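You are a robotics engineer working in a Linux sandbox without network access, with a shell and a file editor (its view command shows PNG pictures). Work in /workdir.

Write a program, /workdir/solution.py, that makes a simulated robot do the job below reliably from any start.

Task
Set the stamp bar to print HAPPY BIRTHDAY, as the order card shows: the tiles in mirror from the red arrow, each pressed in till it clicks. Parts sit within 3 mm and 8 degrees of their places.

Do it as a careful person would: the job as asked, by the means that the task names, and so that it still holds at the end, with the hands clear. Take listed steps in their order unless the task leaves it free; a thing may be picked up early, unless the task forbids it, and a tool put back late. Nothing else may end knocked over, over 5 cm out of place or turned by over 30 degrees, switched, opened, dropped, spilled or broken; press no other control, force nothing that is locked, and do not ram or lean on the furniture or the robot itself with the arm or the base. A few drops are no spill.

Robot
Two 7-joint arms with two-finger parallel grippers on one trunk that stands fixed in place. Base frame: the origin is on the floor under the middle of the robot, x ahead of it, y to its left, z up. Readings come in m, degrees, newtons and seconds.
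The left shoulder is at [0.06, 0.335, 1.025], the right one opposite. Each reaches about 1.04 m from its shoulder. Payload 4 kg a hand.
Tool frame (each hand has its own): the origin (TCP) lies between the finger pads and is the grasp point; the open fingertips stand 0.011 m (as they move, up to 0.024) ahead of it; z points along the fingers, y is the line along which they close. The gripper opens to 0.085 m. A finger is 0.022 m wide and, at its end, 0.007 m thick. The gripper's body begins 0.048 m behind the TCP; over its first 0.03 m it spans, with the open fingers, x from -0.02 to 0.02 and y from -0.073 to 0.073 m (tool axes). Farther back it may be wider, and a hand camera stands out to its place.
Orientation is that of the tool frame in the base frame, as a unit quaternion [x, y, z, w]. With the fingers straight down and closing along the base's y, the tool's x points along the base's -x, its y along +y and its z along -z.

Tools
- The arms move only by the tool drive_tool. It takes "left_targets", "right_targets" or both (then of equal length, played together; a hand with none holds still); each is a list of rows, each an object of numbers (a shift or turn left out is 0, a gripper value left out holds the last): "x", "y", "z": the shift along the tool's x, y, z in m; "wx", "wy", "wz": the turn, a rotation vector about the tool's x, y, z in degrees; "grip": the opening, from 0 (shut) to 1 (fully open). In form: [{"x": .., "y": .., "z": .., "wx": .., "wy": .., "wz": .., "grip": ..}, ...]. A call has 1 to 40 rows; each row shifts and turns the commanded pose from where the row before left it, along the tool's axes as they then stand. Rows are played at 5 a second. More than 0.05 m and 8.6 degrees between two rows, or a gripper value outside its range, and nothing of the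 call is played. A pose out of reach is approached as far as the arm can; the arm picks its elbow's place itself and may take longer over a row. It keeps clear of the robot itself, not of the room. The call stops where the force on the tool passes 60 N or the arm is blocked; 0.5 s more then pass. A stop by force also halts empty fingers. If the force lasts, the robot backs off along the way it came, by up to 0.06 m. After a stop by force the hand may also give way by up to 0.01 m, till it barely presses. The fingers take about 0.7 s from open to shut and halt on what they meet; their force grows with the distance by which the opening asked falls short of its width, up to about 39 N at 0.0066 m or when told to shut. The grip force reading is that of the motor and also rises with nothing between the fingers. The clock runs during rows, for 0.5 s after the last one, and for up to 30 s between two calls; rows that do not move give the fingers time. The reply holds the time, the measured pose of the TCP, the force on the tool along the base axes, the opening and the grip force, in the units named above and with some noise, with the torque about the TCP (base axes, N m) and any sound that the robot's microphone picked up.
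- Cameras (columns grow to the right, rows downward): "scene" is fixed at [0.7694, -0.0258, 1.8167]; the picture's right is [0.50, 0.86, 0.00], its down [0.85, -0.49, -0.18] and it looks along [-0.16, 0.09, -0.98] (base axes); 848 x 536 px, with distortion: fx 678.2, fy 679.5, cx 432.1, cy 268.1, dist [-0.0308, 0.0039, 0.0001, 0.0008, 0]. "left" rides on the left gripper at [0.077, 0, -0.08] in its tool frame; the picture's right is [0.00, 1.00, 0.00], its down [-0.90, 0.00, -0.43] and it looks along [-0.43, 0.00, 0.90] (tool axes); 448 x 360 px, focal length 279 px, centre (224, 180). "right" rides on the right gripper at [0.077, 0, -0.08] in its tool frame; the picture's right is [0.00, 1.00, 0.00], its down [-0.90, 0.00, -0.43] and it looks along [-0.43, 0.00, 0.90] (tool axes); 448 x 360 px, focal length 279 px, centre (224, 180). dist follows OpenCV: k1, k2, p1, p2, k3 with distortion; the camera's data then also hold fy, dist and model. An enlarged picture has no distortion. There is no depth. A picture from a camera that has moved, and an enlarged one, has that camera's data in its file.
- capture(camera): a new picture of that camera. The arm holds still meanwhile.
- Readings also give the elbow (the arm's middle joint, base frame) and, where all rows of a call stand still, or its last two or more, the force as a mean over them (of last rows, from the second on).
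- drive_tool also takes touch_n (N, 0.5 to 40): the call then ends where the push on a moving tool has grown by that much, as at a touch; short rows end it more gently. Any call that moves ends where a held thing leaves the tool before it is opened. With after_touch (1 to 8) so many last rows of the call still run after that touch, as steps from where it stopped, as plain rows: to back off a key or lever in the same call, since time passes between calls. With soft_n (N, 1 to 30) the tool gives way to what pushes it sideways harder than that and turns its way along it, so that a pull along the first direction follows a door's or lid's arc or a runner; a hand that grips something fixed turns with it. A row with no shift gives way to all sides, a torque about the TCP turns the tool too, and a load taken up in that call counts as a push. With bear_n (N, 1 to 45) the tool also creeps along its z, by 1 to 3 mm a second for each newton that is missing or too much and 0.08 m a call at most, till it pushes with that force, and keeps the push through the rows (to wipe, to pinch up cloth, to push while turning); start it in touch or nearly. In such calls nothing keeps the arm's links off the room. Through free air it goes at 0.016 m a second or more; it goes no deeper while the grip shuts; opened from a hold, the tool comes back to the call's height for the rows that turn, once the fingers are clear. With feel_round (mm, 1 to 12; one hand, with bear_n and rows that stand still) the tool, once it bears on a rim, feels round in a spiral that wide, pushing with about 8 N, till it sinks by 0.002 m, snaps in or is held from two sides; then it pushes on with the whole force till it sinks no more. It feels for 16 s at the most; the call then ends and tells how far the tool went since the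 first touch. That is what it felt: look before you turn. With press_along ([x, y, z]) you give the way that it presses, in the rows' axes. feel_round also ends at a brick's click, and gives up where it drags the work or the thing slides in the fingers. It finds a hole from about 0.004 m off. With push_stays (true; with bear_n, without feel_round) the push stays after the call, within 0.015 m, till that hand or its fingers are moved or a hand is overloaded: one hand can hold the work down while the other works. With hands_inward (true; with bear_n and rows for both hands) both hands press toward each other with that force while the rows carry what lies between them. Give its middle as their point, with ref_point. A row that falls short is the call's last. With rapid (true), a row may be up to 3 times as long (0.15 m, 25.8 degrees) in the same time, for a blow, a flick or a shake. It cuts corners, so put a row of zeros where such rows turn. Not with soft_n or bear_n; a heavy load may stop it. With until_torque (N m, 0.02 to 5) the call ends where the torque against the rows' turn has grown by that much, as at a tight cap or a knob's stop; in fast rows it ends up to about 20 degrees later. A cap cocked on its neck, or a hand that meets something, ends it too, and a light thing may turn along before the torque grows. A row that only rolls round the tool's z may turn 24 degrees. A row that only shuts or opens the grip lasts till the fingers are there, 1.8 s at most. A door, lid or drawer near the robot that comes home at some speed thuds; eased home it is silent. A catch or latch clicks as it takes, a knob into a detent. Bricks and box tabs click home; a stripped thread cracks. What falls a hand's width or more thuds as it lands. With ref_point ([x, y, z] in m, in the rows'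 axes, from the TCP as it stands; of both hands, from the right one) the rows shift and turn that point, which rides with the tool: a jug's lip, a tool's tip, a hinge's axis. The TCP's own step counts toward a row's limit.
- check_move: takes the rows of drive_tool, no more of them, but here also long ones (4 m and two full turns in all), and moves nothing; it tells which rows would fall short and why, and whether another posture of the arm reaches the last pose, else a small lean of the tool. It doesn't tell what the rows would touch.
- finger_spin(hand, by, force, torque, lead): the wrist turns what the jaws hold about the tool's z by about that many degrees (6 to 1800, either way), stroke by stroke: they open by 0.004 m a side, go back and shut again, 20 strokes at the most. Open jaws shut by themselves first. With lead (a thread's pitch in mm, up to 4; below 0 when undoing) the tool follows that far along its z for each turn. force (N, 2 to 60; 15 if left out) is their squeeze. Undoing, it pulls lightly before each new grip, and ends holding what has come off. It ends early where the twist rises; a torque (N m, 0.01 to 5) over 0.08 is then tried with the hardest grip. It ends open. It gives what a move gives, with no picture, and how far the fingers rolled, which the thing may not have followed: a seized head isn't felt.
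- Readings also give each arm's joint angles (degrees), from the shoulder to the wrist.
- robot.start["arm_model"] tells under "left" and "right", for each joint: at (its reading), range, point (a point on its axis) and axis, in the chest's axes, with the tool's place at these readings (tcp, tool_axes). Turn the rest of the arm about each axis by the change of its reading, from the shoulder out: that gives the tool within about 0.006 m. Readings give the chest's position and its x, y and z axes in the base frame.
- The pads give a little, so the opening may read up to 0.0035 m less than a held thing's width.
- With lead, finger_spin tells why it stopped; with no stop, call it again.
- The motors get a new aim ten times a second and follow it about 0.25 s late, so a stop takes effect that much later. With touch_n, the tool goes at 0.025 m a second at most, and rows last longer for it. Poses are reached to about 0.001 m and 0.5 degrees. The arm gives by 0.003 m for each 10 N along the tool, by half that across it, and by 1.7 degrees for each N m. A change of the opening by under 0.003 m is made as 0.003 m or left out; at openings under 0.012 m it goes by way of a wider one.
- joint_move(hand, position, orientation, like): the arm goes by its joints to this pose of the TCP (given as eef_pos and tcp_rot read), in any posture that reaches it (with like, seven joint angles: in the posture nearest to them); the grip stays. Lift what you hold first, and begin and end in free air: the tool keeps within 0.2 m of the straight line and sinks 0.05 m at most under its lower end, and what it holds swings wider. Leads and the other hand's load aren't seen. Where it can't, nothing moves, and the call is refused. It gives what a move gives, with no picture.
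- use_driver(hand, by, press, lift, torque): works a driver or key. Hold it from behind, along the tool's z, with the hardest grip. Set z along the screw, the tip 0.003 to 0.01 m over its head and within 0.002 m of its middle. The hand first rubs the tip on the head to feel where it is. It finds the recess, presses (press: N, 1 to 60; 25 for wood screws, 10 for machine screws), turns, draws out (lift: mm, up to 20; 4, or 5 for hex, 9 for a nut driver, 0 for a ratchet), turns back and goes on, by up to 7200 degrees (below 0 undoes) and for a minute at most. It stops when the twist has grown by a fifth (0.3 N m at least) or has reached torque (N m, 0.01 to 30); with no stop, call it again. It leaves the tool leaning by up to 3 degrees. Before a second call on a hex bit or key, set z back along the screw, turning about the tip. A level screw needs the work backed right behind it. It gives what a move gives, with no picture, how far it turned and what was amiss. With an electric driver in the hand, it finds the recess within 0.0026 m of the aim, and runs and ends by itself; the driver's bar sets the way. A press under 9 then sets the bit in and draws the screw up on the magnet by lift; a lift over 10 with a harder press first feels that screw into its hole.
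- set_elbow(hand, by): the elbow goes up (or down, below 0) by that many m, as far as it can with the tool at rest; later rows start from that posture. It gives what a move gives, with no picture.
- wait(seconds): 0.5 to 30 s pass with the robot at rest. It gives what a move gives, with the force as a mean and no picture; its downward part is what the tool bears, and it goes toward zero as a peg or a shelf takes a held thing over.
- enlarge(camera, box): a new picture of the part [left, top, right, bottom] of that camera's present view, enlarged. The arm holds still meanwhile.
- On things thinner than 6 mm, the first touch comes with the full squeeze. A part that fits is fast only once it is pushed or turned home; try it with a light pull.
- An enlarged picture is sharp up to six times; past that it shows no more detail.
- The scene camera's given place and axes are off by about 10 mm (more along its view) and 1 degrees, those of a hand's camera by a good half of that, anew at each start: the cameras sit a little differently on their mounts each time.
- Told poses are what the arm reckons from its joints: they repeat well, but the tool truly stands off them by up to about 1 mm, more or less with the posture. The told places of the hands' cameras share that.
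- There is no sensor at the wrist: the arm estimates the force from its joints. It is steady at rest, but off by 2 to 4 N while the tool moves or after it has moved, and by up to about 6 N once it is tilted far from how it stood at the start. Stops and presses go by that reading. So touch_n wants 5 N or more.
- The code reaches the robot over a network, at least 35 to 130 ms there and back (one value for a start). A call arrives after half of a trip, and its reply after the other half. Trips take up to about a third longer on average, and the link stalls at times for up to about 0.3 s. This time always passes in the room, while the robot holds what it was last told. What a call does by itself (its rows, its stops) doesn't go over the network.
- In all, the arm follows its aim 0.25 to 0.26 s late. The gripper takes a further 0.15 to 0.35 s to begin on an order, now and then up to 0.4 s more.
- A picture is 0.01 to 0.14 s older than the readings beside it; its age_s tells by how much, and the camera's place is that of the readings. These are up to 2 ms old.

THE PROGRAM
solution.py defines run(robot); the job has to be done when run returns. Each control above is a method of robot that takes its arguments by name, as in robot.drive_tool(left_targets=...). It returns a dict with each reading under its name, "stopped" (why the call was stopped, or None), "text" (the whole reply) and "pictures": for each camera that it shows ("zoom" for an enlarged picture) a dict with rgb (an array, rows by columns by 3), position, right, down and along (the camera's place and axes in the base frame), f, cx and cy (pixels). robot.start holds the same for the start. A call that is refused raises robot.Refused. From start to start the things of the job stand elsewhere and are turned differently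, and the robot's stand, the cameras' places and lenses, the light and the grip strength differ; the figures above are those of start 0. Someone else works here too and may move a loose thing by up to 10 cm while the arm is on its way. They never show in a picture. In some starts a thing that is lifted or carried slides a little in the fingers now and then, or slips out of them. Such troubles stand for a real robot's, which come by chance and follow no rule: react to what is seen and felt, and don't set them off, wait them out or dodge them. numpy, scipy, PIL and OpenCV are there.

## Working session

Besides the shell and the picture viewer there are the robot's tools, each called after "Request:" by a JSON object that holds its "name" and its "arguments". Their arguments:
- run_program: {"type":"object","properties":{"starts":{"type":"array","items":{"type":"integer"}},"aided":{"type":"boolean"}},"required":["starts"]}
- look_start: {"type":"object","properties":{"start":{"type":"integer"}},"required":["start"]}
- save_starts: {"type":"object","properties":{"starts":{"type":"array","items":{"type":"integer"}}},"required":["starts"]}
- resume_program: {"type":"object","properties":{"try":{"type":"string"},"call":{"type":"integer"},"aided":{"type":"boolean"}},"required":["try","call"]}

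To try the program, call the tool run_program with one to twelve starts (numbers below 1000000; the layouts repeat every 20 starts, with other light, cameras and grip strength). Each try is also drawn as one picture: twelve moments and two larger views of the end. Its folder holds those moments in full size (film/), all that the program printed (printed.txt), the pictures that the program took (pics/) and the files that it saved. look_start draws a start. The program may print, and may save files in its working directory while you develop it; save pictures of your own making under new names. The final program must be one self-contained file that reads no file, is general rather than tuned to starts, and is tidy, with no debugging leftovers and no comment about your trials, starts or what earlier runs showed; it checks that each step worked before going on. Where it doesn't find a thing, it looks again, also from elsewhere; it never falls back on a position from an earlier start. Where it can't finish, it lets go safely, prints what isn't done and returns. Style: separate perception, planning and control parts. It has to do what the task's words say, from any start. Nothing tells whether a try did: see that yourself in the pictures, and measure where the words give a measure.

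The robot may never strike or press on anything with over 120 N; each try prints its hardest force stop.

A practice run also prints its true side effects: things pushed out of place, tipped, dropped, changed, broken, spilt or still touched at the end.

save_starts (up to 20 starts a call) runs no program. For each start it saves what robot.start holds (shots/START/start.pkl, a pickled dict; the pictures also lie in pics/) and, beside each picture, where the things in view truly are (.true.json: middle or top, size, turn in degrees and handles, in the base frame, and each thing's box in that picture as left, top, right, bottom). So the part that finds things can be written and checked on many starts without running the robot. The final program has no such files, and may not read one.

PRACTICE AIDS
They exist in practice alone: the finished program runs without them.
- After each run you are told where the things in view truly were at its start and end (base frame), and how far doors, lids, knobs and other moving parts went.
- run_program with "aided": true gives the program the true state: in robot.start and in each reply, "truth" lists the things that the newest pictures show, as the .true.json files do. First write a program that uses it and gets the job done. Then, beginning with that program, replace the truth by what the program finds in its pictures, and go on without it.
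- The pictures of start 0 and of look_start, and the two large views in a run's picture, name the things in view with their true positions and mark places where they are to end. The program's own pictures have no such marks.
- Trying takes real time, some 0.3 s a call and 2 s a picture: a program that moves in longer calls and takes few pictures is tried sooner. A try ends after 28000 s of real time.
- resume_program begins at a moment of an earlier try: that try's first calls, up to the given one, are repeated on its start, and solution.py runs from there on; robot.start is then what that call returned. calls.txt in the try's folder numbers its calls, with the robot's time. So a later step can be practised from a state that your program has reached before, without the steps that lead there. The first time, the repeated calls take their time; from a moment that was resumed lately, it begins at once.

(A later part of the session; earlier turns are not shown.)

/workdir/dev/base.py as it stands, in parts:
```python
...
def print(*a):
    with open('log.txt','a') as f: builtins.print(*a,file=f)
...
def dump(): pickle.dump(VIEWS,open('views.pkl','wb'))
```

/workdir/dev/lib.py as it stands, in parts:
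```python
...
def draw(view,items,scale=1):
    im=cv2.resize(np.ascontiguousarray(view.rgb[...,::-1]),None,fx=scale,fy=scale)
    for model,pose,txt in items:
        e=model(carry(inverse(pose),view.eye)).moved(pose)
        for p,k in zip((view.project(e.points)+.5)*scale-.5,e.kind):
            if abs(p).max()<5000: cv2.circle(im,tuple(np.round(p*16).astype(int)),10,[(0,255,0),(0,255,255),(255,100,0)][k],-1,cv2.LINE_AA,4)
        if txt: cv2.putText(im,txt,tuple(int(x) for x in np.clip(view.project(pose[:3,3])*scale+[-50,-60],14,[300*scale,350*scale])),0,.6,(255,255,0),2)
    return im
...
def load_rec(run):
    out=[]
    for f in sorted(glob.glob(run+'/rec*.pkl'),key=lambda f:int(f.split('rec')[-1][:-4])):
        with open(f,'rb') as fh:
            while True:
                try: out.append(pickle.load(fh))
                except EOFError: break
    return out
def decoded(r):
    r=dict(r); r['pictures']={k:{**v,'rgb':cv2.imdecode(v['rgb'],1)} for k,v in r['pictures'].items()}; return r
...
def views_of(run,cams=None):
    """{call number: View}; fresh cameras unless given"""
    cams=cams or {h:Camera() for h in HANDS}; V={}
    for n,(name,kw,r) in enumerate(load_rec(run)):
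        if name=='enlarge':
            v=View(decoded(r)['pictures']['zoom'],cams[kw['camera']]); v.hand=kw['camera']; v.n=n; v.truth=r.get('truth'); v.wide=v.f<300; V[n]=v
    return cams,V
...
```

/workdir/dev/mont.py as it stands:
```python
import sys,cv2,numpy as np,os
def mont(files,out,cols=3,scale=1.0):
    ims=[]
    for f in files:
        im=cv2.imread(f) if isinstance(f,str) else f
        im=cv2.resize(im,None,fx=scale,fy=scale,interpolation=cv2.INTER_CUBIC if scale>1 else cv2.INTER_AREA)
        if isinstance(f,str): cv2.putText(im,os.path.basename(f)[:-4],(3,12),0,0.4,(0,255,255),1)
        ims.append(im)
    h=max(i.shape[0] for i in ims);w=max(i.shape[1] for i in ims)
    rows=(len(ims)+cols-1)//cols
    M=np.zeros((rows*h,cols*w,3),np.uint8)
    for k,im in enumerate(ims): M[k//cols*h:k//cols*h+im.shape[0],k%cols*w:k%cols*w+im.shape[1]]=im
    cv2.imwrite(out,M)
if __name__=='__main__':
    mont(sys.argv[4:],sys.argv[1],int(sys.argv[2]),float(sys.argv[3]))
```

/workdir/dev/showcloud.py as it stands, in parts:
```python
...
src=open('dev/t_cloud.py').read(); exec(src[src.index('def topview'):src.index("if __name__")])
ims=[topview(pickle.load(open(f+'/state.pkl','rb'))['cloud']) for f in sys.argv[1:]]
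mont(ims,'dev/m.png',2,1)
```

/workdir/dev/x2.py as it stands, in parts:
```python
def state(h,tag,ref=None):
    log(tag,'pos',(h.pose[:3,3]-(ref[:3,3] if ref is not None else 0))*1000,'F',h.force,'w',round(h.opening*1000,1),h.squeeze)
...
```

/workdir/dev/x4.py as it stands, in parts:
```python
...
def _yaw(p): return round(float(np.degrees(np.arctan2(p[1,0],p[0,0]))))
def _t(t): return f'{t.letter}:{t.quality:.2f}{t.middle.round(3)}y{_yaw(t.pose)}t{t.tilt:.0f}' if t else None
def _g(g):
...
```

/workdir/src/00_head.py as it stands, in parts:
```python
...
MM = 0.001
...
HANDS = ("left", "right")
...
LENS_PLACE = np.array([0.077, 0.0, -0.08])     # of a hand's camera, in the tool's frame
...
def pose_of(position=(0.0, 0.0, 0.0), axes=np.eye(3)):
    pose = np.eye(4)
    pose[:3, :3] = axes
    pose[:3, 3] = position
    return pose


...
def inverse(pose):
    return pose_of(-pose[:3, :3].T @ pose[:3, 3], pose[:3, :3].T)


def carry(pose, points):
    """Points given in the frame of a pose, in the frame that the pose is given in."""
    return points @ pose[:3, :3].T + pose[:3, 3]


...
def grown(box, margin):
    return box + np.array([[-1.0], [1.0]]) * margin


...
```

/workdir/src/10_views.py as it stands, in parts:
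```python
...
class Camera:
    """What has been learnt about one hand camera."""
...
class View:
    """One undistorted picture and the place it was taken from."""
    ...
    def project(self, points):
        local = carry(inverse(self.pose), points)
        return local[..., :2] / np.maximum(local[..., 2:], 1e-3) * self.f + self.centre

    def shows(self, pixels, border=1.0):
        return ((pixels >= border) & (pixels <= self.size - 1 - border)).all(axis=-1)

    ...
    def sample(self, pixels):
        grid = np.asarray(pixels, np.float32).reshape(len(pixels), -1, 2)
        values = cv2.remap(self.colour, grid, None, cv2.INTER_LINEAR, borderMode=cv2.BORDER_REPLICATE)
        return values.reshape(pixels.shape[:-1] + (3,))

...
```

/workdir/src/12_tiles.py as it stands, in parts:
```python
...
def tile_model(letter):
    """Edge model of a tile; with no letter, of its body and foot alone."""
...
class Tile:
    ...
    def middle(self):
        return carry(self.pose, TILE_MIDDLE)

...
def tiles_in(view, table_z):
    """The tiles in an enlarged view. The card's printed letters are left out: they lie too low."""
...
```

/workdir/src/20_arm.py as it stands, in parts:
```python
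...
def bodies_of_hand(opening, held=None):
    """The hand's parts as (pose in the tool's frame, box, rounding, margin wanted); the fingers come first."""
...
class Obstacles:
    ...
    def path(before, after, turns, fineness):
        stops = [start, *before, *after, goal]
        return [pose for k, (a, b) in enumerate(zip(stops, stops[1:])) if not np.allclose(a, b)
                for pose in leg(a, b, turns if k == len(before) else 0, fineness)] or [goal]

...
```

```bash
cd /workdir; cat > dev/t.py <<'EOF'
from lib import *
for run in ['016_start15','016_start16','016_start14']:
    R=load_rec('/workdir/runs/'+run)
    for n in range(55,100):
        name,kw,r=R[n]
        if name=='drive_tool' and 'touch_n' in kw:
            h='left' if 'left_targets' in kw else 'right'
            print(run,n,h,R[n-2][2][h+'_eef_pos'],r[h+'_eef_pos'],r[h+'_wrist_force'],r[h+'_grip_width'],r[h+'_tcp_rot'],np.round(r[h+'_joint angles']))
            print('   ',R[n-2][2][h+'_wrist_force'],len(kw[h+'_targets']), r['text'].split('\n')[0][:200])
EOF
cd dev; python t.py | head -50
```

```text
016_start15 70 left [0.5047, 0.1758, 0.8276] [0.5046, 0.1772, 0.8027] [0.6, 0.8, -0.9] 0.0271 [0.693, 0.721, -0.002, 0.002] [   7.   41.  -18.  100.   17.   42. -126.]
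    [0.7, 1.4, 0.6] 1 t: 87.7
016_start15 89 right [0.5052, 0.0683, 0.8336] [0.5077, 0.0711, 0.8024] [-0.1, 2.2, -1.1] 0.0267 [0.695, 0.719, 0.001, 0.001] [-122.  -58. -140.   69.  -37.   66.   75.]
    [0.0, 0.6, -0.7] 1 t: 123.0
016_start16 70 left [0.4865, 0.0348, 0.8282] [0.4856, 0.0352, 0.8031] [-0.3, -0.3, 2.6] 0.0276 [0.734, -0.679, 0.002, 0.003] [  5.  58. -56.  89.  52.  62.  11.]
    [1.1, -1.2, 2.5] 1 t: 90.6
016_start16 86 right [0.4855, 0.0343, 0.8237] [0.4865, 0.0344, 0.8027] [-0.4, 0.6, 2.1] 0.0272 [0.678, 0.735, 0.001, 0.0] [-115.  -58. -126.   79.  -48.   67.   89.]
    [-0.5, -0.6, 1.2] 1 t: 116.2
016_start14 70 left [0.6214, -0.0263, 0.8267] [0.6216, -0.0266, 0.8028] [0.1, 2.3, 2.4] 0.0273 [0.716, 0.698, 0.001, -0.001] [  26.   63.  -18.   48.   17.   71. -129.]
    [-0.8, 1.9, -0.8] 1 t: 89.6
016_start14 86 right [0.6208, -0.0493, 0.8281] [0.6209, -0.049, 0.8028] [1.0, -0.1, 0.6] 0.0267 [-0.695, 0.719, 0.0, 0.0] [-130.  -73. -106.   60.  -68.   86.  -85.]
    [1.1, -0.6, 0.6] 1 t: 113.0
```

```bash
cd /workdir; cat > dev/t.py <<'EOF'
from lib import *
for run in ['016_start15','016_start16','016_start14','016_start11']:
    R=load_rec('/workdir/runs/'+run)
    out={h:[] for h in HANDS}
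    last=None
    for n,(name,kw,r) in enumerate(R):
        if 'left_eef_pos' in r: last=r
        if name=='enlarge':
            h=kw['camera']; p=r['pictures']['zoom']
            P=pose_of(last[h+'_eef_pos'],Rotation.from_quat(last[h+'_tcp_rot']).as_matrix())
            out[h].append([n,*(carry(inverse(P),np.array(p['position']))*1000-LENS_PLACE*1000),*((np.array(p['position'])-carry(P,LENS_PLACE))*1000)])
    for h in HANDS:
        a=np.array(out[h]); print(run,h,len(a),'tool',a[:,1:4].mean(0).round(2),a[:,1:4].std(0).round(2),'base',a[:,4:].mean(0).round(2),a[:,4:].std(0).round(2))
    if run.endswith('15'): print(np.array(out['right'])[15:30].round(1))
    print(list(R[60][2].keys()))
EOF
cd dev; python t.py | head -50
```

```text
016_start15 left 158 tool [ 0.06 -0.13  0.22] [0.26 0.36 0.19] base [ 0.38 -0.01 -0.18] [0.2  0.24 0.16]
016_start15 right 208 tool [-3.18 -0.02  6.29] [0.38 0.31 0.19] base [ 0.18  0.42 -6.17] [1.41 3.04 0.65]
[[ 50.   -2.8  -0.4   6.3   0.7   0.4  -6.9]
 [ 53.   -2.6  -0.2   6.3   0.9   0.2  -6.8]
 [ 56.   -2.7  -0.3   6.6   0.9   0.3  -7.1]
 [ 76.   -3.2  -0.4   6.1  -1.6   0.4  -6.7]
 [ 79.   -2.9   0.2   6.2  -0.3  -1.2  -6.7]
 [ 82.   -3.   -0.3   6.2   0.4   1.2  -6.8]
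 [ 85.   -3.5   0.    6.2   4.1   0.6  -5.8]
 [ 88.   -2.8   0.4   6.    0.5  -2.8  -6. ]
 [100.   -2.8   0.    6.4   0.8   0.   -6.9]
 [101.   -2.8   0.    6.5   0.8   0.   -7. ]
 [102.   -2.8   0.    6.4   0.8   0.   -6.9]
 [103.   -2.8   0.    6.4   0.8   0.   -6.9]
 [104.   -2.8   0.    6.4   0.8   0.   -6.9]
 [105.   -2.8   0.    6.4   0.8   0.   -6.9]
 [106.   -2.8   0.    6.4   0.8   0.   -6.9]]
['stopped', 'text', '1.00 times; it has an f, cx and cy of its own', 'truth', 'pictures']
016_start16 left 326 tool [-0.21 -0.03  0.2 ] [0.34 0.38 0.2 ] base [ 0.15  0.45 -0.25] [0.2  0.19 0.17]
016_start16 right 122 tool [-0.06 -0.11 -0.67] [0.29 0.31 0.16] base [-0.34  0.2   0.64] [0.16 0.25 0.15]
['stopped', 'text', '1.00 times; it has an f, cx and cy of its own', 'truth', 'pictures']
016_start14 left 92 tool [0.07 0.08 0.34] [0.3  0.31 0.17] base [ 0.35 -0.23 -0.27] [0.19 0.19 0.17]
016_start14 right 105 tool [ 0.25 -0.03 -0.59] [0.38 0.41 0.2 ] base [0.34 0.26 0.67] [0.23 0.19 0.2 ]
['stopped', 'text', '1.00 times; it has an f, cx and cy of its own', 'truth', 'pictures']
016_start11 left 114 tool [ 0.02 -0.38  0.43] [0.33 0.29 0.26] base [ 0.52  0.27 -0.37] [0.2  0.17 0.23]
016_start11 right 94 tool [ 0.12 -0.3  -0.98] [0.57 0.38 0.17] base [-0.01  0.59  1.05] [0.21 0.19 0.18]
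['stopped', 'text', '1.00 times; it has an f, cx and cy of its own', 'truth', 'pictures']
```

```bash
cd /workdir; cat > dev/t.py <<'EOF'
from lib import *
for k in range(20):
    s=pickle.load(open(f'/workdir/shots/{k}/start.pkl','rb')); row=[]
    for h in HANDS:
        p=s['pictures'][h]; P=pose_of(s[h+'_eef_pos'],Rotation.from_quat(s[h+'_tcp_rot']).as_matrix())
        ax=P[:3,:3].T@np.column_stack([p['right'],p['down'],p['along']])
        row+=[(carry(inverse(P),np.array(p['position']))*1000-LENS_PLACE*1000).round(1),ax[:,2].round(3),round(p['f']),p['cx'],p['cy'],p.get('dist'),p['rgb'].shape[:2]]
    print(k,*row)
EOF
cd dev; python t.py | head -50
```

```text
0 [-0.5 -0.   0.2] [-0.431 -0.001  0.902] 279 224.0 180.0 None (360, 448) [-0.7  0.3 -0.7] [-0.432 -0.001  0.902] 279 224.0 180.0 None (360, 448)
1 [-0.  -0.4  0.3] [-0.43  -0.001  0.903] 279 224.0 180.0 None (360, 448) [-0.1 -0.1 -0.7] [-0.429 -0.002  0.903] 279 224.0 180.0 None (360, 448)
2 [0.1 0.5 0.2] [-0.429  0.001  0.903] 279 224.0 180.0 None (360, 448) [ 0.5  0.2 -0.8] [-0.43   0.     0.903] 279 224.0 180.0 None (360, 448)
3 [0.  0.4 0.3] [-0.431  0.     0.902] 279 224.0 180.0 None (360, 448) [ 0.3  0.  -0.9] [-0.43   0.     0.903] 279 224.0 180.0 None (360, 448)
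4 [ 0.2 -0.2  0.3] [-0.43  -0.     0.903] 279 224.0 180.0 None (360, 448) [-0.6 -0.8 -1.1] [-0.429  0.001  0.903] 279 224.0 180.0 None (360, 448)
5 [ 0.4 -0.6  0.3] [-0.43  -0.001  0.903] 279 224.0 180.0 None (360, 448) [-0.6 -0.4 -1.2] [-0.43  -0.001  0.903] 279 224.0 180.0 None (360, 448)
6 [ 0.4 -0.4  0.4] [-0.43  -0.001  0.903] 279 224.0 180.0 None (360, 448) [-0.5 -0.4 -1. ] [-0.429 -0.001  0.903] 279 224.0 180.0 None (360, 448)
7 [0.3 0.1 0.5] [-0.431 -0.002  0.902] 279 224.0 180.0 None (360, 448) [-0.1 -0.1 -0.5] [-0.43  -0.003  0.903] 279 224.0 180.0 None (360, 448)
8 [-0.4 -0.4  0.2] [-0.432  0.001  0.902] 279 224.0 180.0 None (360, 448) [-0.3  0.3 -0.8] [-0.431  0.     0.902] 279 224.0 180.0 None (360, 448)
9 [0.1 0.9 0.2] [-0.43  -0.     0.903] 279 224.0 180.0 None (360, 448) [ 0.4 -0.  -1. ] [-0.429 -0.     0.903] 279 224.0 180.0 None (360, 448)
10 [-0.3 -0.2  0.3] [-0.429 -0.     0.903] 279 224.0 180.0 None (360, 448) [-0.5  0.1 -0.8] [-0.43   0.001  0.903] 279 224.0 180.0 None (360, 448)
11 [-0.9  0.2  0.4] [-0.432  0.001  0.902] 279 224.0 180.0 None (360, 448) [-0.2  0.8 -1.1] [-0.431  0.     0.902] 279 224.0 180.0 None (360, 448)
12 [-0.  -0.7  0.2] [-0.432  0.002  0.902] 279 224.0 180.0 None (360, 448) [-0.6 -0.1 -0.8] [-0.431  0.     0.902] 279 224.0 180.0 None (360, 448)
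13 [0.4 0.2 0.4] [-0.43  -0.     0.903] 279 224.0 180.0 None (360, 448) [ 0.1 -0.2 -0.4] [-0.432 -0.001  0.902] 279 224.0 180.0 None (360, 448)
14 [-0.6 -0.   0.1] [-0.429 -0.     0.903] 279 224.0 180.0 None (360, 448) [-0.5  0.6 -0.7] [-0.429  0.     0.903] 279 224.0 180.0 None (360, 448)
15 [-0.2 -0.1  0.3] [-0.431  0.     0.902] 279 224.0 180.0 None (360, 448) [-3.3  0.2  6.1] [-0.431 -0.001  0.902] 279 224.0 180.0 None (360, 448)
16 [-0.3  0.2  0.4] [-0.429  0.001  0.903] 279 224.0 180.0 None (360, 448) [ 0.3  0.4 -0.7] [-0.429  0.     0.903] 279 224.0 180.0 None (360, 448)
17 [ 0.4 -0.1  0. ] [-0.429  0.001  0.903] 279 224.0 180.0 None (360, 448) [ 0.  -0.6 -0.8] [-0.43   0.002  0.903] 279 224.0 180.0 None (360, 448)
18 [-0.7 -0.2  0.2] [-0.431  0.     0.903] 279 224.0 180.0 None (360, 448) [-0.1  0.5 -0.6] [-0.431  0.001  0.902] 279 224.0 180.0 None (360, 448)
19 [ 0.2 -0.5  0.5] [-0.43   0.001  0.903] 279 224.0 180.0 None (360, 448) [-0.5 -0.6 -1. ] [-0.431  0.001  0.902] 279 224.0 180.0 None (360, 448)
```

```bash
cd /workdir; grep -n -A75 "ADVANCE 5 " runs/016_start16/log.txt | head -120 | cut -c1-170
```

```text
77:[290] ADVANCE 5 * call 251
78-[290]  plan *:1.10[ 0.477 -0.242  0.78 ]y91t1 side -1 cost 1.1 slot [-2.5  0.  14.5] p0 w27 tilt 1/0 cpu 0.1
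79-[300]  examined *:1.10[ 0.475 -0.241  0.778]y91t1 call 259
80-[300]  plan *:1.10[ 0.475 -0.241  0.778]y91t1 side -1 cost 0.3 slot [-2.5  0.  14.5] p0 w27 tilt 1/0 cpu 0.1
81-[305]  picked [-2.1  0.  14.8] p-0 w27 0.0272
82-[307]   # 265  ['stopped in row 9 (right hand): the held thing left the tool; the commanded pose is now the measured one']
83-[308] PRINT slot 6 (*): the tile has left the fingers call 266
84-[319]  looked over [ 0.478 -0.171  0.847] (180, 160, 200) call 281 H?ELYMRVIBDA?T
85:[319] ADVANCE 5 * call 281
86-[319]  plan None:0.84[0.507 0.435 0.789]y-12t41 side 1 cost 10.7 PARK [ 0.404 -0.012] [ 3.3  0.  15.4] p30 w20 tilt 13/30 cpu 0.5
87-[328] PRINT slot 6 (*): the tile is not where it was call 289
88-[331]  looked over [0.507 0.435 0.789] (180, 160, 200) call 293 HELYMRVIBDA?T
89-[336]  looked over [0.507 0.435 0.789] (0, 30, 330) call 297 HELYMRVIBDA?T
90:[336] ADVANCE 5 * call 297
91-[336]  plan None:0.83[ 0.483 -0.221  0.78 ]y-115t89 side -1 cost 41.6 PARK [ 0.404 -0.012] ROUGH tilt 0/0 cpu 2.0
92-[349]  examined None:0.81[ 0.485 -0.222  0.778]y-56t79 call 305
93-[349]  plan None:0.81[ 0.485 -0.222  0.778]y-56t79 side -1 cost 41.0 PARK [ 0.404 -0.012] ROUGH tilt 0/0 cpu 2.4
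94-[357]  picked [-6.4 -0.6 20.2] p-79 w27 0.0272
95-[363]   # 313 6.0 ['stopped in row 1 (right hand) touch']
96-[365]  put down None:0.81[ 0.412 -0.008  0.77 ]y-147t79
97:[365] ADVANCE 5 * call 315
98-[365]  plan None:0.81[ 0.412 -0.008  0.77 ]y-147t79 side 1 cost 17.4 PARK [ 0.356 -0.024] [ 6.1  0.  19.6] p40 w27 tilt 39/40 cpu 2.6
99-[379]  examined *:1.10[ 0.414 -0.007  0.772]y178t90 call 323
100-[379]  plan *:1.10[ 0.414 -0.007  0.772]y178t90 side 1 cost 16.4 PARK [ 0.356 -0.084] [ 6.6  0.  18.7] p50 w27 tilt 40/50 cpu 1.5
101-[386]   # 327  ['stopped in row 2 (left hand): the held thing left the tool; the commanded pose is now the measured one']
102-[386] PRINT slot 6 (*): the tile has left the fingers call 328
103-[404]  looked over [ 0.4   -0.015  0.804] (180, 160, 200) call 343 HELYMRVIDATB
104-[420]  looked over [ 0.4   -0.015  0.804] (0, 30, 330) call 362 HELYMRVIDATB
105:[420] ADVANCE 5 * call 362
106-[434]  looked over [ 0.4   -0.015  0.804] (180, 160, 200) call 375 HELYMRVIDATB
107-[451]  looked over [ 0.4   -0.015  0.804] (0, 30, 330) call 396 HELYMRVIDATB
108-[463]  looked over [ 0.4   -0.015  0.804] (90, 110) call 410 HELYMRVIDATB
109-[469]  looked over [ 0.4   -0.015  0.804] (270, 250) call 421 HELYMRVIDATB
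110-[480]  looked over [0.507 0.435 0.789] (180, 160, 200) call 425 HELYMRVIDATB
111-[485]  looked over [0.507 0.435 0.789] (0, 30, 330) call 429 HELYMRVIDATB
112-[488]  looked over [0.507 0.435 0.789] (90, 110) call 433 HELYMRVIDATB
113-[494]  looked over [0.507 0.435 0.789] (270, 250) call 437 HELYMRVIDATB
114-[498]  looked over [0.38 0.48] (0, 20, 340) call 441 HELYMRVIDATB
115-[500]  looked over [0.58 0.48] (0, 20, 340) call 445 HELYMRVIDATB
116-[501]  looked over [0.78 0.48] (0, 20, 340) call 451 HELYMRVIDATB
117-[513]  looked over [0.78 0.28] (0, 20, 340) call 456 HELYMRVIDATB
118-[515]  looked over [0.58 0.28] (0, 20, 340) call 460 HELYMRVIDATB
119-[517]  looked over [0.38 0.28] (0, 20, 340) call 465 HELYMRVIDATB
120-[534]  looked over [0.38 0.09] (0, 20, 340) call 482 HELYMRVDATBI
121-[537]  looked over [0.58 0.09] (0, 20, 340) call 487 HELYMRVDATBI
122-[539]  looked over [0.78 0.09] (0, 20, 340) call 497 HELYMRVDATBI
123-[544]  looked over [ 0.78 -0.09] (0, 20, 340) call 501 HELYMRVDATBI
124-[548]  looked over [ 0.58 -0.09] (0, 20, 340) call 510 HELMRVDATBIY
125-[560]  looked over [ 0.38 -0.09] (0, 20, 340) call 523 HELMRVDATBIY
126-[570]  looked over [ 0.38 -0.28] (0, 20, 340) call 530 HELMRVDATBIY
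127-[573]  looked over [ 0.58 -0.28] (0, 20, 340) call 535 HELMRVDATBIY
128-[577]  looked over [ 0.78 -0.28] (0, 20, 340) call 542 HELMRVDATBIY
129-[582]  looked over [ 0.78 -0.48] (0, 20, 340) call 546 HELMRVDATBIY
130-[586]  looked over [ 0.58 -0.48] (0, 20, 340) call 550 HELMRVDATBIY
131-[588]  looked over [ 0.38 -0.48] (0, 20, 340) call 554 HELMRVDATBIY
132-[588] ADVANCE 6 B call 554
133-[588]  plan B:1.13[0.401 0.082 0.773]y-158t2 side 1 cost 0.7 slot [ 0.   0.  14.5] p0 w27 tilt 2/0 cpu 0.1
134-[602]  examined B:1.11[0.402 0.082 0.773]y-158t1 call 562
135-[602]  plan B:1.11[0.402 0.082 0.773]y-158t1 side 1 cost 0.1 slot [ 0.   0.  14.5] p0 w27 tilt 1/0 cpu 0.0
136-[607]  picked [ 0. -0. 14.] p-0 w27 0.0272
137-[610]   in hand 569 [-0.   0.  13.9] p-0 w0
138-[610]   bar 570 [-0.3  0.1  0. ]
139-[611]   in hand 572 [-0.   0.1 13.9] p-0 w0
140-[611]   bar 573 [ 0.   0.1 -0. ]
141-[615]   wriggle 574 [0.5 0.7 2.6] clicks 4
142-[618]   # 575 40.0 ['heard: snap']
143-[618]   press 575 [ 0.1  0.  -0.1] clicks 5
144-[620]   bar 578 [-0.2 -0.1  0. ]
145-[620] ADVANCE 7 I call 578
146-[620]  plan I:1.15[0.42  0.207 0.772]y163t10 side 1 cost 1.5 slot [ 1.3  0.  14.2] p-10 w27 tilt 11/10 cpu 0.1
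147-[625]  examined I:1.12[0.419 0.207 0.773]y-17t11 call 584
148-[625]  plan I:1.12[0.419 0.207 0.773]y-17t11 side 1 cost 1.4 slot [ 1.3  0.  14.2] p-10 w27 tilt 13/10 cpu 0.1
149-[630]  picked [ 0.9 -0.  13.7] p-10 w27 0.0268
150-[633]   in hand 591 [ 0.8  0.1 13.7] p-10 w0
151-[633]   bar 592 [ 0. -0.  0.]
152-[634]   in hand 594 [ 0.8  0.1 13.7] p-10 w0
153-[634]   bar 595 [-0.  -0.1  0. ]
154-[638]   wriggle 596 [0.2 0.2 2.1] clicks 5
155-[641]   # 597 40.0 ['heard: snap']
156-[641]   press 597 [-0.2  0.1 -0. ] clicks 6
157-[643]   bar 600 [0.1 0.2 0.1]
158-[643] ADVANCE 8 R call 600
159-[643]  plan R:1.16[ 0.576 -0.373  0.774]y-177t1 side -1 cost 6.5 slot [ 2.   0.  15.4] p-20 w27 tilt 20/20 cpu 0.5
160-[656]  examined R:1.13[ 0.575 -0.373  0.772]y-176t0 call 608
161-[656]  plan R:1.13[ 0.575 -0.373  0.772]y-176t0 side -1 cost 5.4 slot [ 2.   0.  15.4] p-20 w27 tilt 20/20 cpu 0.5
162-[662]  picked [ 1.5 -0.  15.1] p-19 w27 0.0268
163-[670]   in hand 615 [ 2.5  0.1 18.2] p-18 w0
164-[672]   in hand 618 [ 2.5  0.1 18.2] p-18 w0
165-[672]   bar 619 [-0.7 -1.1  0.2]
166-[673]   in hand 621 [ 2.4  0.1 18.3] p-18 w0
167-[673]   bar 622 [0.  0.  0.1]
168-[677]   wriggle 623 [0.7 0.3 2.1] clicks 1
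169-[680]   press 624 [0.5 0.5 1.8] clicks 1
170-[682]   # 625 40.0 ['heard: snap', 'stopped in row 2 (right hand) touch']
171-[682]   press 625 [ 1.2 -0.8 -3.3] clicks 2
172-[684]   bar 628 [ 1.7 -0.8  0. ]
173-[684] ADVANCE 9 T call 628
174-[684]  plan T:1.18[ 0.357 -0.166  0.772]y155t1 side -1 cost 0.5 slot [-2.5  0.  14.5] p0 w27 tilt 1/0 cpu 0.0
175-[689]  examined T:1.13[ 0.356 -0.166  0.772]y155t0 call 634
176-[689]  plan T:1.13[ 0.356 -0.166  0.772]y155t0 side -1 cost 0.4 slot [-2.5  0.  14.5] p0 w27 tilt 0/0 cpu 0.1
177-[694]  picked [-2.9  0.  14.9] p0 w27 0.0268
178-[699]   in hand 641 [-2.9  0.1 14.9] p0 w0
179-[699]   bar 642 [0.6 0.2 0. ]
180-[700]   in hand 644 [-2.8  0.1 15. ] p0 w0
--
245:[850] ADVANCE 5 * call 755
246-[862]  looked over [ 0.4   -0.015  0.804] (180, 160, 200) call 771 ELMV
247-[878]  looked over [ 0.4   -0.015  0.804] (0, 30, 330) call 787 ELMV
248-[891]  looked over [ 0.4   -0.015  0.804] (90, 110) call 802 ELMV
249-[907]  looked over [ 0.4   -0.015  0.804] (270, 250) call 818 ELMV
250-[910]  looked over [0.507 0.435 0.789] (180, 160, 200) call 822 ELMV
251-[916]  looked over [0.507 0.435 0.789] (0, 30, 330) call 826 ELMV
252-[919]  looked over [0.507 0.435 0.789] (90, 110) call 830 ELMV
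253-[924]  looked over [0.507 0.435 0.789] (270, 250) call 834 ELMV
254-[929]  looked over [0.38 0.48] (100, 80) call 838 ELMV
255-[931]  looked over [0.58 0.48] (100, 80) call 842 ELMV
256-[933]  looked over [0.78 0.48] (100, 80) call 846 ELMV
257-[935]  looked over [0.78 0.28] (100, 80) call 851 ELMV
258-[938]  looked over [0.58 0.28] (100, 80) call 855 ELMV
259-[942]  looked over [0.38 0.28] (100, 80) call 862 ELMV
```

```bash
cd /workdir; sed -n 260,300p runs/016_start16/log.txt | cut -c1-170; cat > dev/t.py <<'EOF'
from lib import *
R=load_rec('/workdir/runs/016_start16')
for n in range(323,346):
    name,kw,r=R[n]
    t=[x for x in r.get('truth') or [] if x['name']=='stamp tile' and abs(x['centre'][0]-.4)<.12 and abs(x['centre'][1])<.1]
    print(n,name,kw.get('touch_n',''),r.get('left_eef_pos'),r.get('left_grip_width'),r.get('heard'),[(x['centre'],x['tilt']) for x in t if abs(x['centre'][0]-.485)>.004])
EOF
cd dev; python t.py | cut -c1-250
```

```text
[953]  looked over [0.38 0.09] (100, 80) call 875 ELMV?
[953]  plan None:0.83[ 0.411 -0.01   0.769]y-70t90 side -1 cost 23.0 PARK [0.344 0.192] [ 5.6  0.  19.8] p60 w27 tilt 30/60 cpu 3.4
[969]  examined *:1.10[ 0.41  -0.008  0.773]y-48t90 call 883
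[969]  plan *:1.10[ 0.41  -0.008  0.773]y-48t90 side -1 cost 19.9 PARK [0.344 0.192] [ 5.6  0.  19.8] p60 w27 tilt 30/60 cpu 3.4
[978]  picked [ 5.6 -0.  19.6] p60 w27 0.0268
[983]   in hand 890 [ 5.8  0.2 19.8] p60 w0
[986]   # 892 6.0 ['stopped in row 1 (right hand) touch']
[988]  put down *:1.10[0.344 0.192 0.772]y-60t0
[988] ADVANCE 5 * call 894
[988]  plan *:1.10[0.344 0.192 0.772]y-60t0 side -1 cost 1.8 slot [ 0.   0.  18.5] p0 w27 tilt 0/0 cpu 0.1
[993]  examined *:1.15[0.344 0.192 0.772]y-60t2 call 900
[993]  plan *:1.15[0.344 0.192 0.772]y-60t2 side -1 cost 1.5 slot [ 0.   0.  18.5] p0 w27 tilt 2/0 cpu 0.1
[998]  picked [ 0.1  0.  18.2] p-0 w27 0.0268
[1001]   in hand 907 [-0.1  0.1 18.1] p-0 w0
[1001]   bar 908 [ 1.  -0.4 -0. ]
[1002]   in hand 910 [-0.1  0.2 18. ] p-0 w0
[1002]   bar 911 [-0.3  0.1 -0.1]
[1006]   wriggle 912 [-0.2 -0.1  1.4] clicks 4
[1009]   # 913 40.0 ['heard: snap']
[1009]   press 913 [ 0.2 -0.1 -1.2] clicks 5
[1012]   bar 916 [-0.3 -0.3 -0. ]
[1015]   bar 919 [ 0.3 -0.3  0.4]
[1015]   bar 920 [0.1 0.  0. ]
[1015]   bar 921 [-0.2 -0.   0. ]
[1017]   bar 924 [-0.5  0.1 -0.3]
[1017]   bar 925 [-0.1  0.  -0. ]
[1017]   bar 926 [ 0.  -0.1  0. ]
[1017] PROOF 926 {0: 0.2, 1: 0.0, 2: -0.4, 3: -0.1, 4: -0.7, 5: -0.7, 6: -0.1, 7: 0.0, 8: -0.2, 9: -0.7, 10: -0.8, 11: 0.0, 12: -0.4, 13: -0.3}
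[1021] PRINT The bar is set: every tile has been pressed home. call 928
[1021] END real 1411 cpu 243
323 enlarge  None None None [([0.495, -0.073, 0.783], 0), ([0.493, -0.051, 0.783], 0), ([0.491, -0.03, 0.783], 0), ([0.414, -0.007, 0.772], 90), ([0.402, 0.082, 0.773], 0), ([0.496, -0.094, 0.783], 0), ([0.49, -0.008, 0.783], 0)]
324 drive_tool  [0.3873, -0.0227, 0.8085] 0.0356 None [([0.495, -0.073, 0.783], 0), ([0.493, -0.051, 0.783], 0), ([0.491, -0.03, 0.783], 0), ([0.414, -0.007, 0.772], 90), ([0.402, 0.082, 0.773], 0), ([0.496, -0.094, 0.783], 0), ([0.49, -0.008, 0.783]
325 drive_tool 10.0 [0.4, -0.0144, 0.7907] 0.0356 None [([0.495, -0.073, 0.783], 0), ([0.493, -0.051, 0.783], 0), ([0.491, -0.03, 0.783], 0), ([0.414, -0.007, 0.772], 90), ([0.402, 0.082, 0.773], 0), ([0.496, -0.094, 0.783], 0), ([0.49, -0.008, 0.783
326 drive_tool  [0.4003, -0.0153, 0.7909] 0.0272 None [([0.495, -0.073, 0.783], 0), ([0.493, -0.051, 0.783], 0), ([0.491, -0.03, 0.783], 0), ([0.414, -0.007, 0.772], 90), ([0.402, 0.082, 0.773], 0), ([0.496, -0.094, 0.783], 0), ([0.49, -0.008, 0.783]
327 drive_tool  [0.3853, -0.0233, 0.8232] 0.0 None [([0.495, -0.073, 0.783], 0), ([0.493, -0.051, 0.783], 0), ([0.491, -0.03, 0.783], 0), ([0.41, -0.009, 0.772], 90), ([0.402, 0.082, 0.773], 0), ([0.496, -0.094, 0.783], 0), ([0.49, -0.008, 0.783], 0)
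328 wait  [0.3853, -0.0233, 0.8231] 0.0 None [([0.495, -0.073, 0.783], 0), ([0.493, -0.051, 0.783], 0), ([0.491, -0.03, 0.783], 0), ([0.41, -0.009, 0.772], 90), ([0.402, 0.082, 0.773], 0), ([0.496, -0.094, 0.783], 0), ([0.49, -0.008, 0.783], 0)]
329 drive_tool  [0.3853, -0.0233, 0.8232] 0.036 None [([0.495, -0.073, 0.783], 0), ([0.493, -0.051, 0.783], 0), ([0.491, -0.03, 0.783], 0), ([0.41, -0.009, 0.772], 90), ([0.402, 0.082, 0.773], 0), ([0.496, -0.094, 0.783], 0), ([0.49, -0.008, 0.783], 
330 drive_tool  [0.3642, -0.0347, 0.8523] 0.036 None [([0.495, -0.073, 0.783], 0), ([0.493, -0.051, 0.783], 0), ([0.491, -0.03, 0.783], 0), ([0.41, -0.009, 0.772], 90), ([0.402, 0.082, 0.773], 0), ([0.496, -0.094, 0.783], 0), ([0.49, -0.008, 0.783], 
331 check_move  None None None [([0.495, -0.073, 0.783], 0), ([0.493, -0.051, 0.783], 0), ([0.491, -0.03, 0.783], 0), ([0.41, -0.009, 0.772], 90), ([0.402, 0.082, 0.773], 0), ([0.496, -0.094, 0.783], 0), ([0.49, -0.008, 0.783], 0)]
332 drive_tool  [0.3555, 0.0206, 0.949] 0.036 None [([0.495, -0.073, 0.783], 0), ([0.493, -0.051, 0.783], 0), ([0.491, -0.03, 0.783], 0), ([0.41, -0.009, 0.772], 90), ([0.402, 0.082, 0.773], 0), ([0.496, -0.094, 0.783], 0), ([0.49, -0.008, 0.783], 0)
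333 enlarge  None None None [([0.495, -0.073, 0.783], 0), ([0.493, -0.051, 0.783], 0), ([0.491, -0.03, 0.783], 0), ([0.41, -0.009, 0.772], 90), ([0.402, 0.082, 0.773], 0), ([0.496, -0.094, 0.783], 0), ([0.49, -0.008, 0.783], 0)]
334 enlarge  None None None [([0.495, -0.073, 0.783], 0), ([0.493, -0.051, 0.783], 0), ([0.491, -0.03, 0.783], 0), ([0.41, -0.009, 0.772], 90), ([0.402, 0.082, 0.773], 0), ([0.496, -0.094, 0.783], 0), ([0.49, -0.008, 0.783], 0)]
335 enlarge  None None None [([0.495, -0.073, 0.783], 0), ([0.493, -0.051, 0.783], 0), ([0.491, -0.03, 0.783], 0), ([0.41, -0.009, 0.772], 90), ([0.402, 0.082, 0.773], 0), ([0.496, -0.094, 0.783], 0), ([0.49, -0.008, 0.783], 0)]
336 enlarge  None None None [([0.495, -0.073, 0.783], 0), ([0.493, -0.051, 0.783], 0), ([0.491, -0.03, 0.783], 0), ([0.41, -0.009, 0.772], 90), ([0.402, 0.082, 0.773], 0), ([0.496, -0.094, 0.783], 0), ([0.49, -0.008, 0.783], 0)]
337 enlarge  None None None [([0.495, -0.073, 0.783], 0), ([0.493, -0.051, 0.783], 0), ([0.491, -0.03, 0.783], 0), ([0.41, -0.009, 0.772], 90), ([0.402, 0.082, 0.773], 0), ([0.496, -0.094, 0.783], 0), ([0.49, -0.008, 0.783], 0)]
338 enlarge  None None None [([0.495, -0.073, 0.783], 0), ([0.493, -0.051, 0.783], 0), ([0.491, -0.03, 0.783], 0), ([0.41, -0.009, 0.772], 90), ([0.402, 0.082, 0.773], 0), ([0.496, -0.094, 0.783], 0), ([0.49, -0.008, 0.783], 0)]
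339 enlarge  None None None [([0.495, -0.073, 0.783], 0), ([0.493, -0.051, 0.783], 0), ([0.491, -0.03, 0.783], 0), ([0.41, -0.009, 0.772], 90), ([0.402, 0.082, 0.773], 0), ([0.496, -0.094, 0.783], 0), ([0.49, -0.008, 0.783], 0)]
340 enlarge  None None None [([0.495, -0.073, 0.783], 0), ([0.493, -0.051, 0.783], 0), ([0.491, -0.03, 0.783], 0), ([0.41, -0.009, 0.772], 90), ([0.402, 0.082, 0.773], 0), ([0.496, -0.094, 0.783], 0), ([0.49, -0.008, 0.783], 0)]
341 check_move  None None None [([0.495, -0.073, 0.783], 0), ([0.493, -0.051, 0.783], 0), ([0.491, -0.03, 0.783], 0), ([0.41, -0.009, 0.772], 90), ([0.402, 0.082, 0.773], 0), ([0.496, -0.094, 0.783], 0), ([0.49, -0.008, 0.783], 0)]
342 drive_tool  [0.3549, 0.1011, 0.9485] 0.036 None [([0.495, -0.073, 0.783], 0), ([0.493, -0.051, 0.783], 0), ([0.491, -0.03, 0.783], 0), ([0.41, -0.009, 0.772], 90), ([0.402, 0.082, 0.773], 0), ([0.496, -0.094, 0.783], 0), ([0.49, -0.008, 0.783], 0
343 enlarge  None None None [([0.495, -0.073, 0.783], 0), ([0.493, -0.051, 0.783], 0), ([0.491, -0.03, 0.783], 0), ([0.41, -0.009, 0.772], 90), ([0.402, 0.082, 0.773], 0), ([0.496, -0.094, 0.783], 0), ([0.49, -0.008, 0.783], 0)]
344 check_move  None None None [([0.495, -0.073, 0.783], 0), ([0.493, -0.051, 0.783], 0), ([0.491, -0.03, 0.783], 0), ([0.41, -0.009, 0.772], 90), ([0.402, 0.082, 0.773], 0), ([0.496, -0.094, 0.783], 0), ([0.49, -0.008, 0.783], 0)]
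345 drive_tool  [0.4434, 0.0226, 0.9487] 0.036 None [([0.495, -0.073, 0.783], 0), ([0.493, -0.051, 0.783], 0), ([0.491, -0.03, 0.783], 0), ([0.41, -0.009, 0.772], 90), ([0.402, 0.082, 0.773], 0), ([0.496, -0.094, 0.783], 0), ([0.49, -0.008, 0.783], 0
```

```bash
cd /workdir; cat > dev/t.py <<'EOF'
from lib import *
run='/workdir/runs/016_start16'
st=pickle.load(open(run+'/state.pkl','rb'))
cams={h:Camera(*c) for h,c in zip(HANDS,st['cams'])}
_,V=views_of(run,cams)
P=np.array([0.41,-0.009,0.772]); ims=[]
for n,v in V.items():
    if n>328 and n<880 and not v.wide and v.shows(v.project(P),70) and (n<425 or n>755):
        t0=time.time(); tiles=tiles_in(v,st['z'])
        near=[t for t in tiles if np.linalg.norm(t.middle-P)<.02]
        print(n,v.hand,[(t.letter,round(t.quality,2),t.middle.round(3),round(t.tilt)) for t in near],round(time.time()-t0,1))
        ims.append(draw(v,[(tile_model(t.letter),t.pose,f'{t.quality:.2f}') for t in near])); cv2.putText(ims[-1],str(n),(5,20),0,.7,(0,255,0),2)
ims=ims[:16]
while len(ims)%4: ims.append(ims[0]*0)
cv2.imwrite('m.png',np.vstack([np.hstack(ims[k:k+4]) for k in range(0,len(ims),4)]))
EOF
cd dev; python t.py | cut -c1-250
```

```text
334 left [] 1.7
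347 left [] 1.3
357 left [] 1.2
360 left [] 1.5
366 left [] 1.3
375 left [] 1.3
379 left [] 1.2
382 left [] 1.1
390 left [] 1.3
392 left [] 1.4
393 left [] 1.3
394 left [] 1.4
400 left [] 1.0
409 left [] 1.1
410 left [] 1.1
414 left [] 0.9
417 left [] 1.1
759 left [] 1.3
775 left [] 1.2
778 left [] 1.3
791 left [] 0.9
800 left [] 1.1
806 left [] 1.0
809 left [] 1.0
818 left [] 1.1
867 left [(None, np.float64(0.93), array([ 0.41 , -0.009,  0.77 ]), 89)] 1.1
868 left [] 1.1
874 left [] 1.0
875 left [] 1.0
```

View /workdir/dev/m.png

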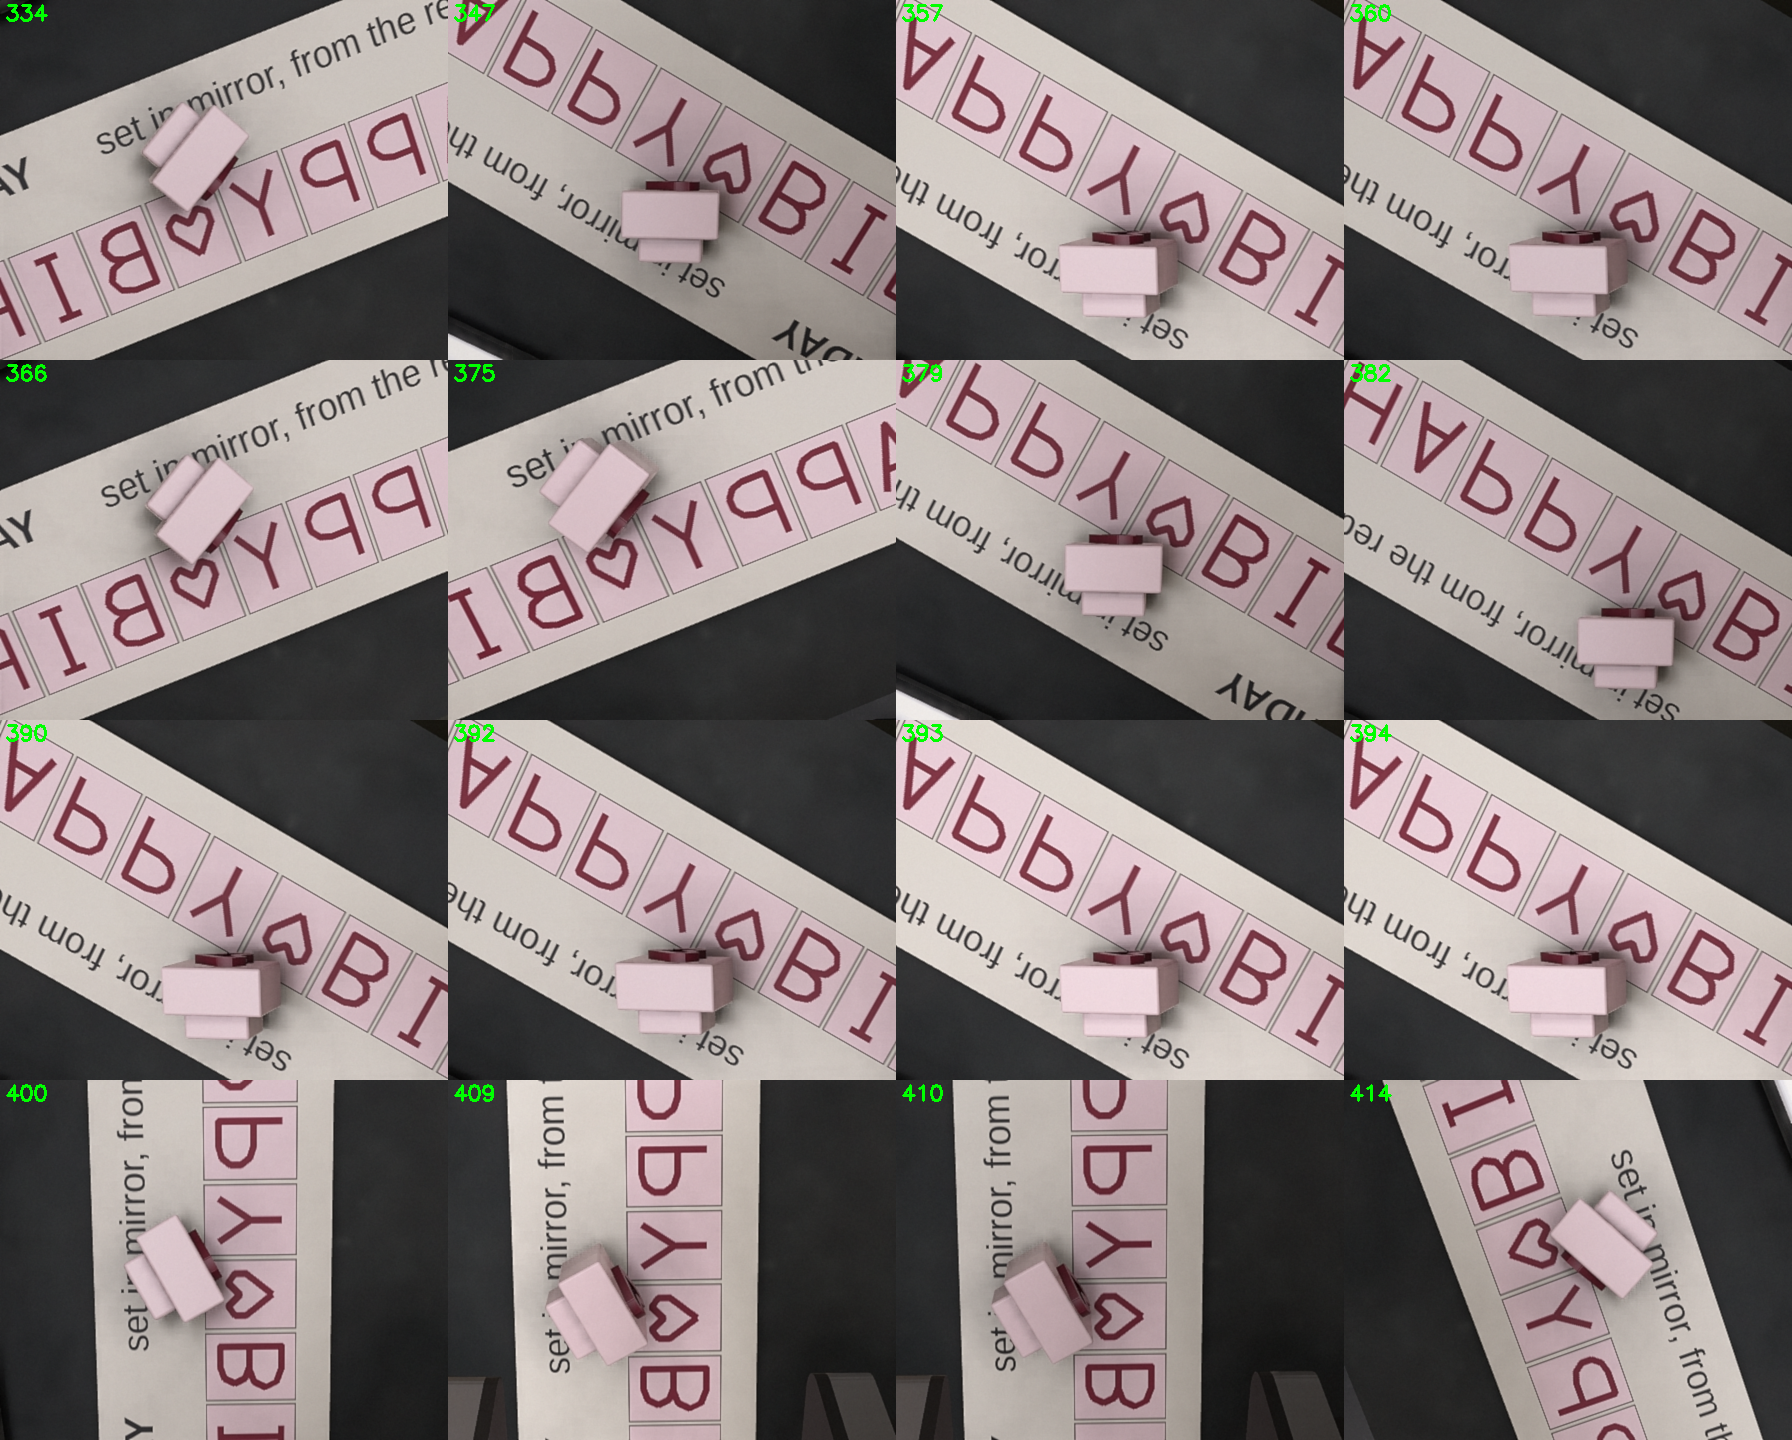

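```bash
cd /workdir; cat > dev/mk_side.py <<'EOF'
"""collects zoom views that show a tile with tilt>45 (by truth), plus views without, into side.pkl"""
from lib import *
import random
random.seed(1); out=[]
for run in sorted(glob.glob('/workdir/runs/01[016]_*')):
    if not os.path.exists(run+'/state.pkl') or run.endswith(('016_start15','011_start8','011_start10')): continue
    st=pickle.load(open(run+'/state.pkl','rb')); cams={h:Camera(*c) for h,c in zip(HANDS,st['cams'])}
    R=load_rec(run); pos=[];neg=[]; last=None
    for n,(name,kw,r) in enumerate(R):
        if 'left_grip_width' in r: last=r
        if name!='enlarge' or n<70: continue
        h=kw['camera']; p=r['pictures']['zoom']
        if p['f']<300 or last[h+'_grip_width']<.028: continue
        v=View(decoded(r)['pictures']['zoom'],cams[h])
        T=[(np.array(x['centre']),x['tilt']) for x in r.get('truth') or [] if x['name']=='stamp tile']
        side=[c for c,t in T if t>45 and v.shows(v.project(c),70)]
        (pos if side else neg).append(dict(tag=run[-10:]+f':{n}',pic=p,cam=(cams[h].mount,cams[h].cast),z=st['z'],side=side,all=T,pose=pose_of(last[h+'_eef_pos'],Rotation.from_quat(last[h+'_tcp_rot']).as_matrix()),w=last[h+'_grip_width']))
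    pos=random.sample(pos,min(len(pos),22)); neg=random.sample(neg,min(len(neg),7))
    print(run,len(pos),len(neg)); out+=pos+neg
pickle.dump(out,open('/workdir/dev/side.pkl','wb'))
EOF
cat > dev/t_side.py <<'EOF'
from lib import *
from multiprocessing import Pool
cv2.setNumThreads(1)
def case(d):
    v=View({**d['pic'],'rgb':cv2.imdecode(d['pic']['rgb'],1)},Camera(*d['cam']))
    v.blockers=[(d['pose'],grown(box,r+1.3*MM)) for _,box,r,_ in bodies_of_hand(d['w'])[:4]]
    return v
def one(d):
    v=case(d); t0=time.process_time(); tiles=tiles_in(v,d['z'])
    px=lambda a,b:np.linalg.norm(v.project(a)-v.project(b))*np.linalg.norm(b-v.eye)/v.f
    hit=[any(px(t.middle,c)<.005 and t.tilt>35 for t in tiles) for c in d['side']]
    false=[t for t in tiles if not any(px(t.middle,c)<.006 and abs(t.tilt-tl)<25 for c,tl in d['all'])]
    return d['tag'],hit,[(t.letter,round(float(t.quality),2)) for t in false],time.process_time()-t0
if __name__=='__main__':
    D=pickle.load(open('/workdir/dev/side.pkl','rb'))
    with Pool(2) as p: res=p.map(one,D)
    hits=[h for r in res for h in r[1]]
    print('found',sum(hits),'of',len(hits),'false',sum(len(r[2]) for r in res),'time',round(np.mean([r[3] for r in res]),2))
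    print('missed',[r[0] for r in res if not all(r[1])]); print('false',[(r[0],r[2]) for r in res if r[2]])
    pickle.dump(res,open('/workdir/dev/side_res.pkl','wb'))
EOF
cd dev; python mk_side.py; OMP_NUM_THREADS=1 python t_side.py
```

```text
/workdir/runs/010_start0 0 7
/workdir/runs/010_start1 0 7
/workdir/runs/010_start3 12 7
/workdir/runs/010_start6 6 7
/workdir/runs/011_start2 0 7
/workdir/runs/011_start3 18 7
/workdir/runs/011_start4 0 7
/workdir/runs/011_start5 0 7
/workdir/runs/011_start7 7 7
/workdir/runs/011_start9 3 7
/workdir/runs/016_start11 0 7
/workdir/runs/016_start12 0 7
/workdir/runs/016_start13 4 7
/workdir/runs/016_start14 4 7
/workdir/runs/016_start16 22 7
found 49 of 76 false 21 time 0.59
missed ['010_start3:114', '010_start3:109', '010_start6:106', '010_start6:478', '011_start3:114', '011_start3:933', '011_start3:109', '011_start3:111', '011_start3:936', '011_start7:1056', '011_start7:736', '011_start7:874', '16_start14:492', '16_start16:393', '16_start16:516', '16_start16:394', '16_start16:392', '16_start16:809', '16_start16:347', '16_start16:375', '16_start16:417', '16_start16:360', '16_start16:874', '16_start16:357', '16_start16:482', '16_start16:414', '16_start16:480']
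false [('010_start1:109', [(None, 0.73)]), ('010_start3:111', [(None, 0.82)]), ('010_start3:97', [('A', 0.72)]), ('010_start3:98', [('L', 1.16), (None, 0.9)]), ('010_start6:131', [('E', 1.17)]), ('011_start2:1450', [('V', 0.99)]), ('011_start2:2274', [('A', 0.87)]), ('011_start2:327', [('A', 1.09)]), ('011_start2:668', [('A', 1.02)]), ('011_start2:2758', [(None, 0.75)]), ('011_start4:105', [('M', 1.14)]), ('16_start12:347', [('A', 0.78)]), ('16_start13:244', [('A', 0.77)]), ('16_start16:516', [('A', 1.02)]), ('16_start16:347', [('Y', 1.03)]), ('16_start16:874', [('Y', 0.94)]), ('16_start16:867', [('*', 0.94)]), ('16_start16:482', [('Y', 0.93)]), ('16_start16:480', [('Y', 0.96)]), ('16_start16:354', [('A', 0.88)])]
```

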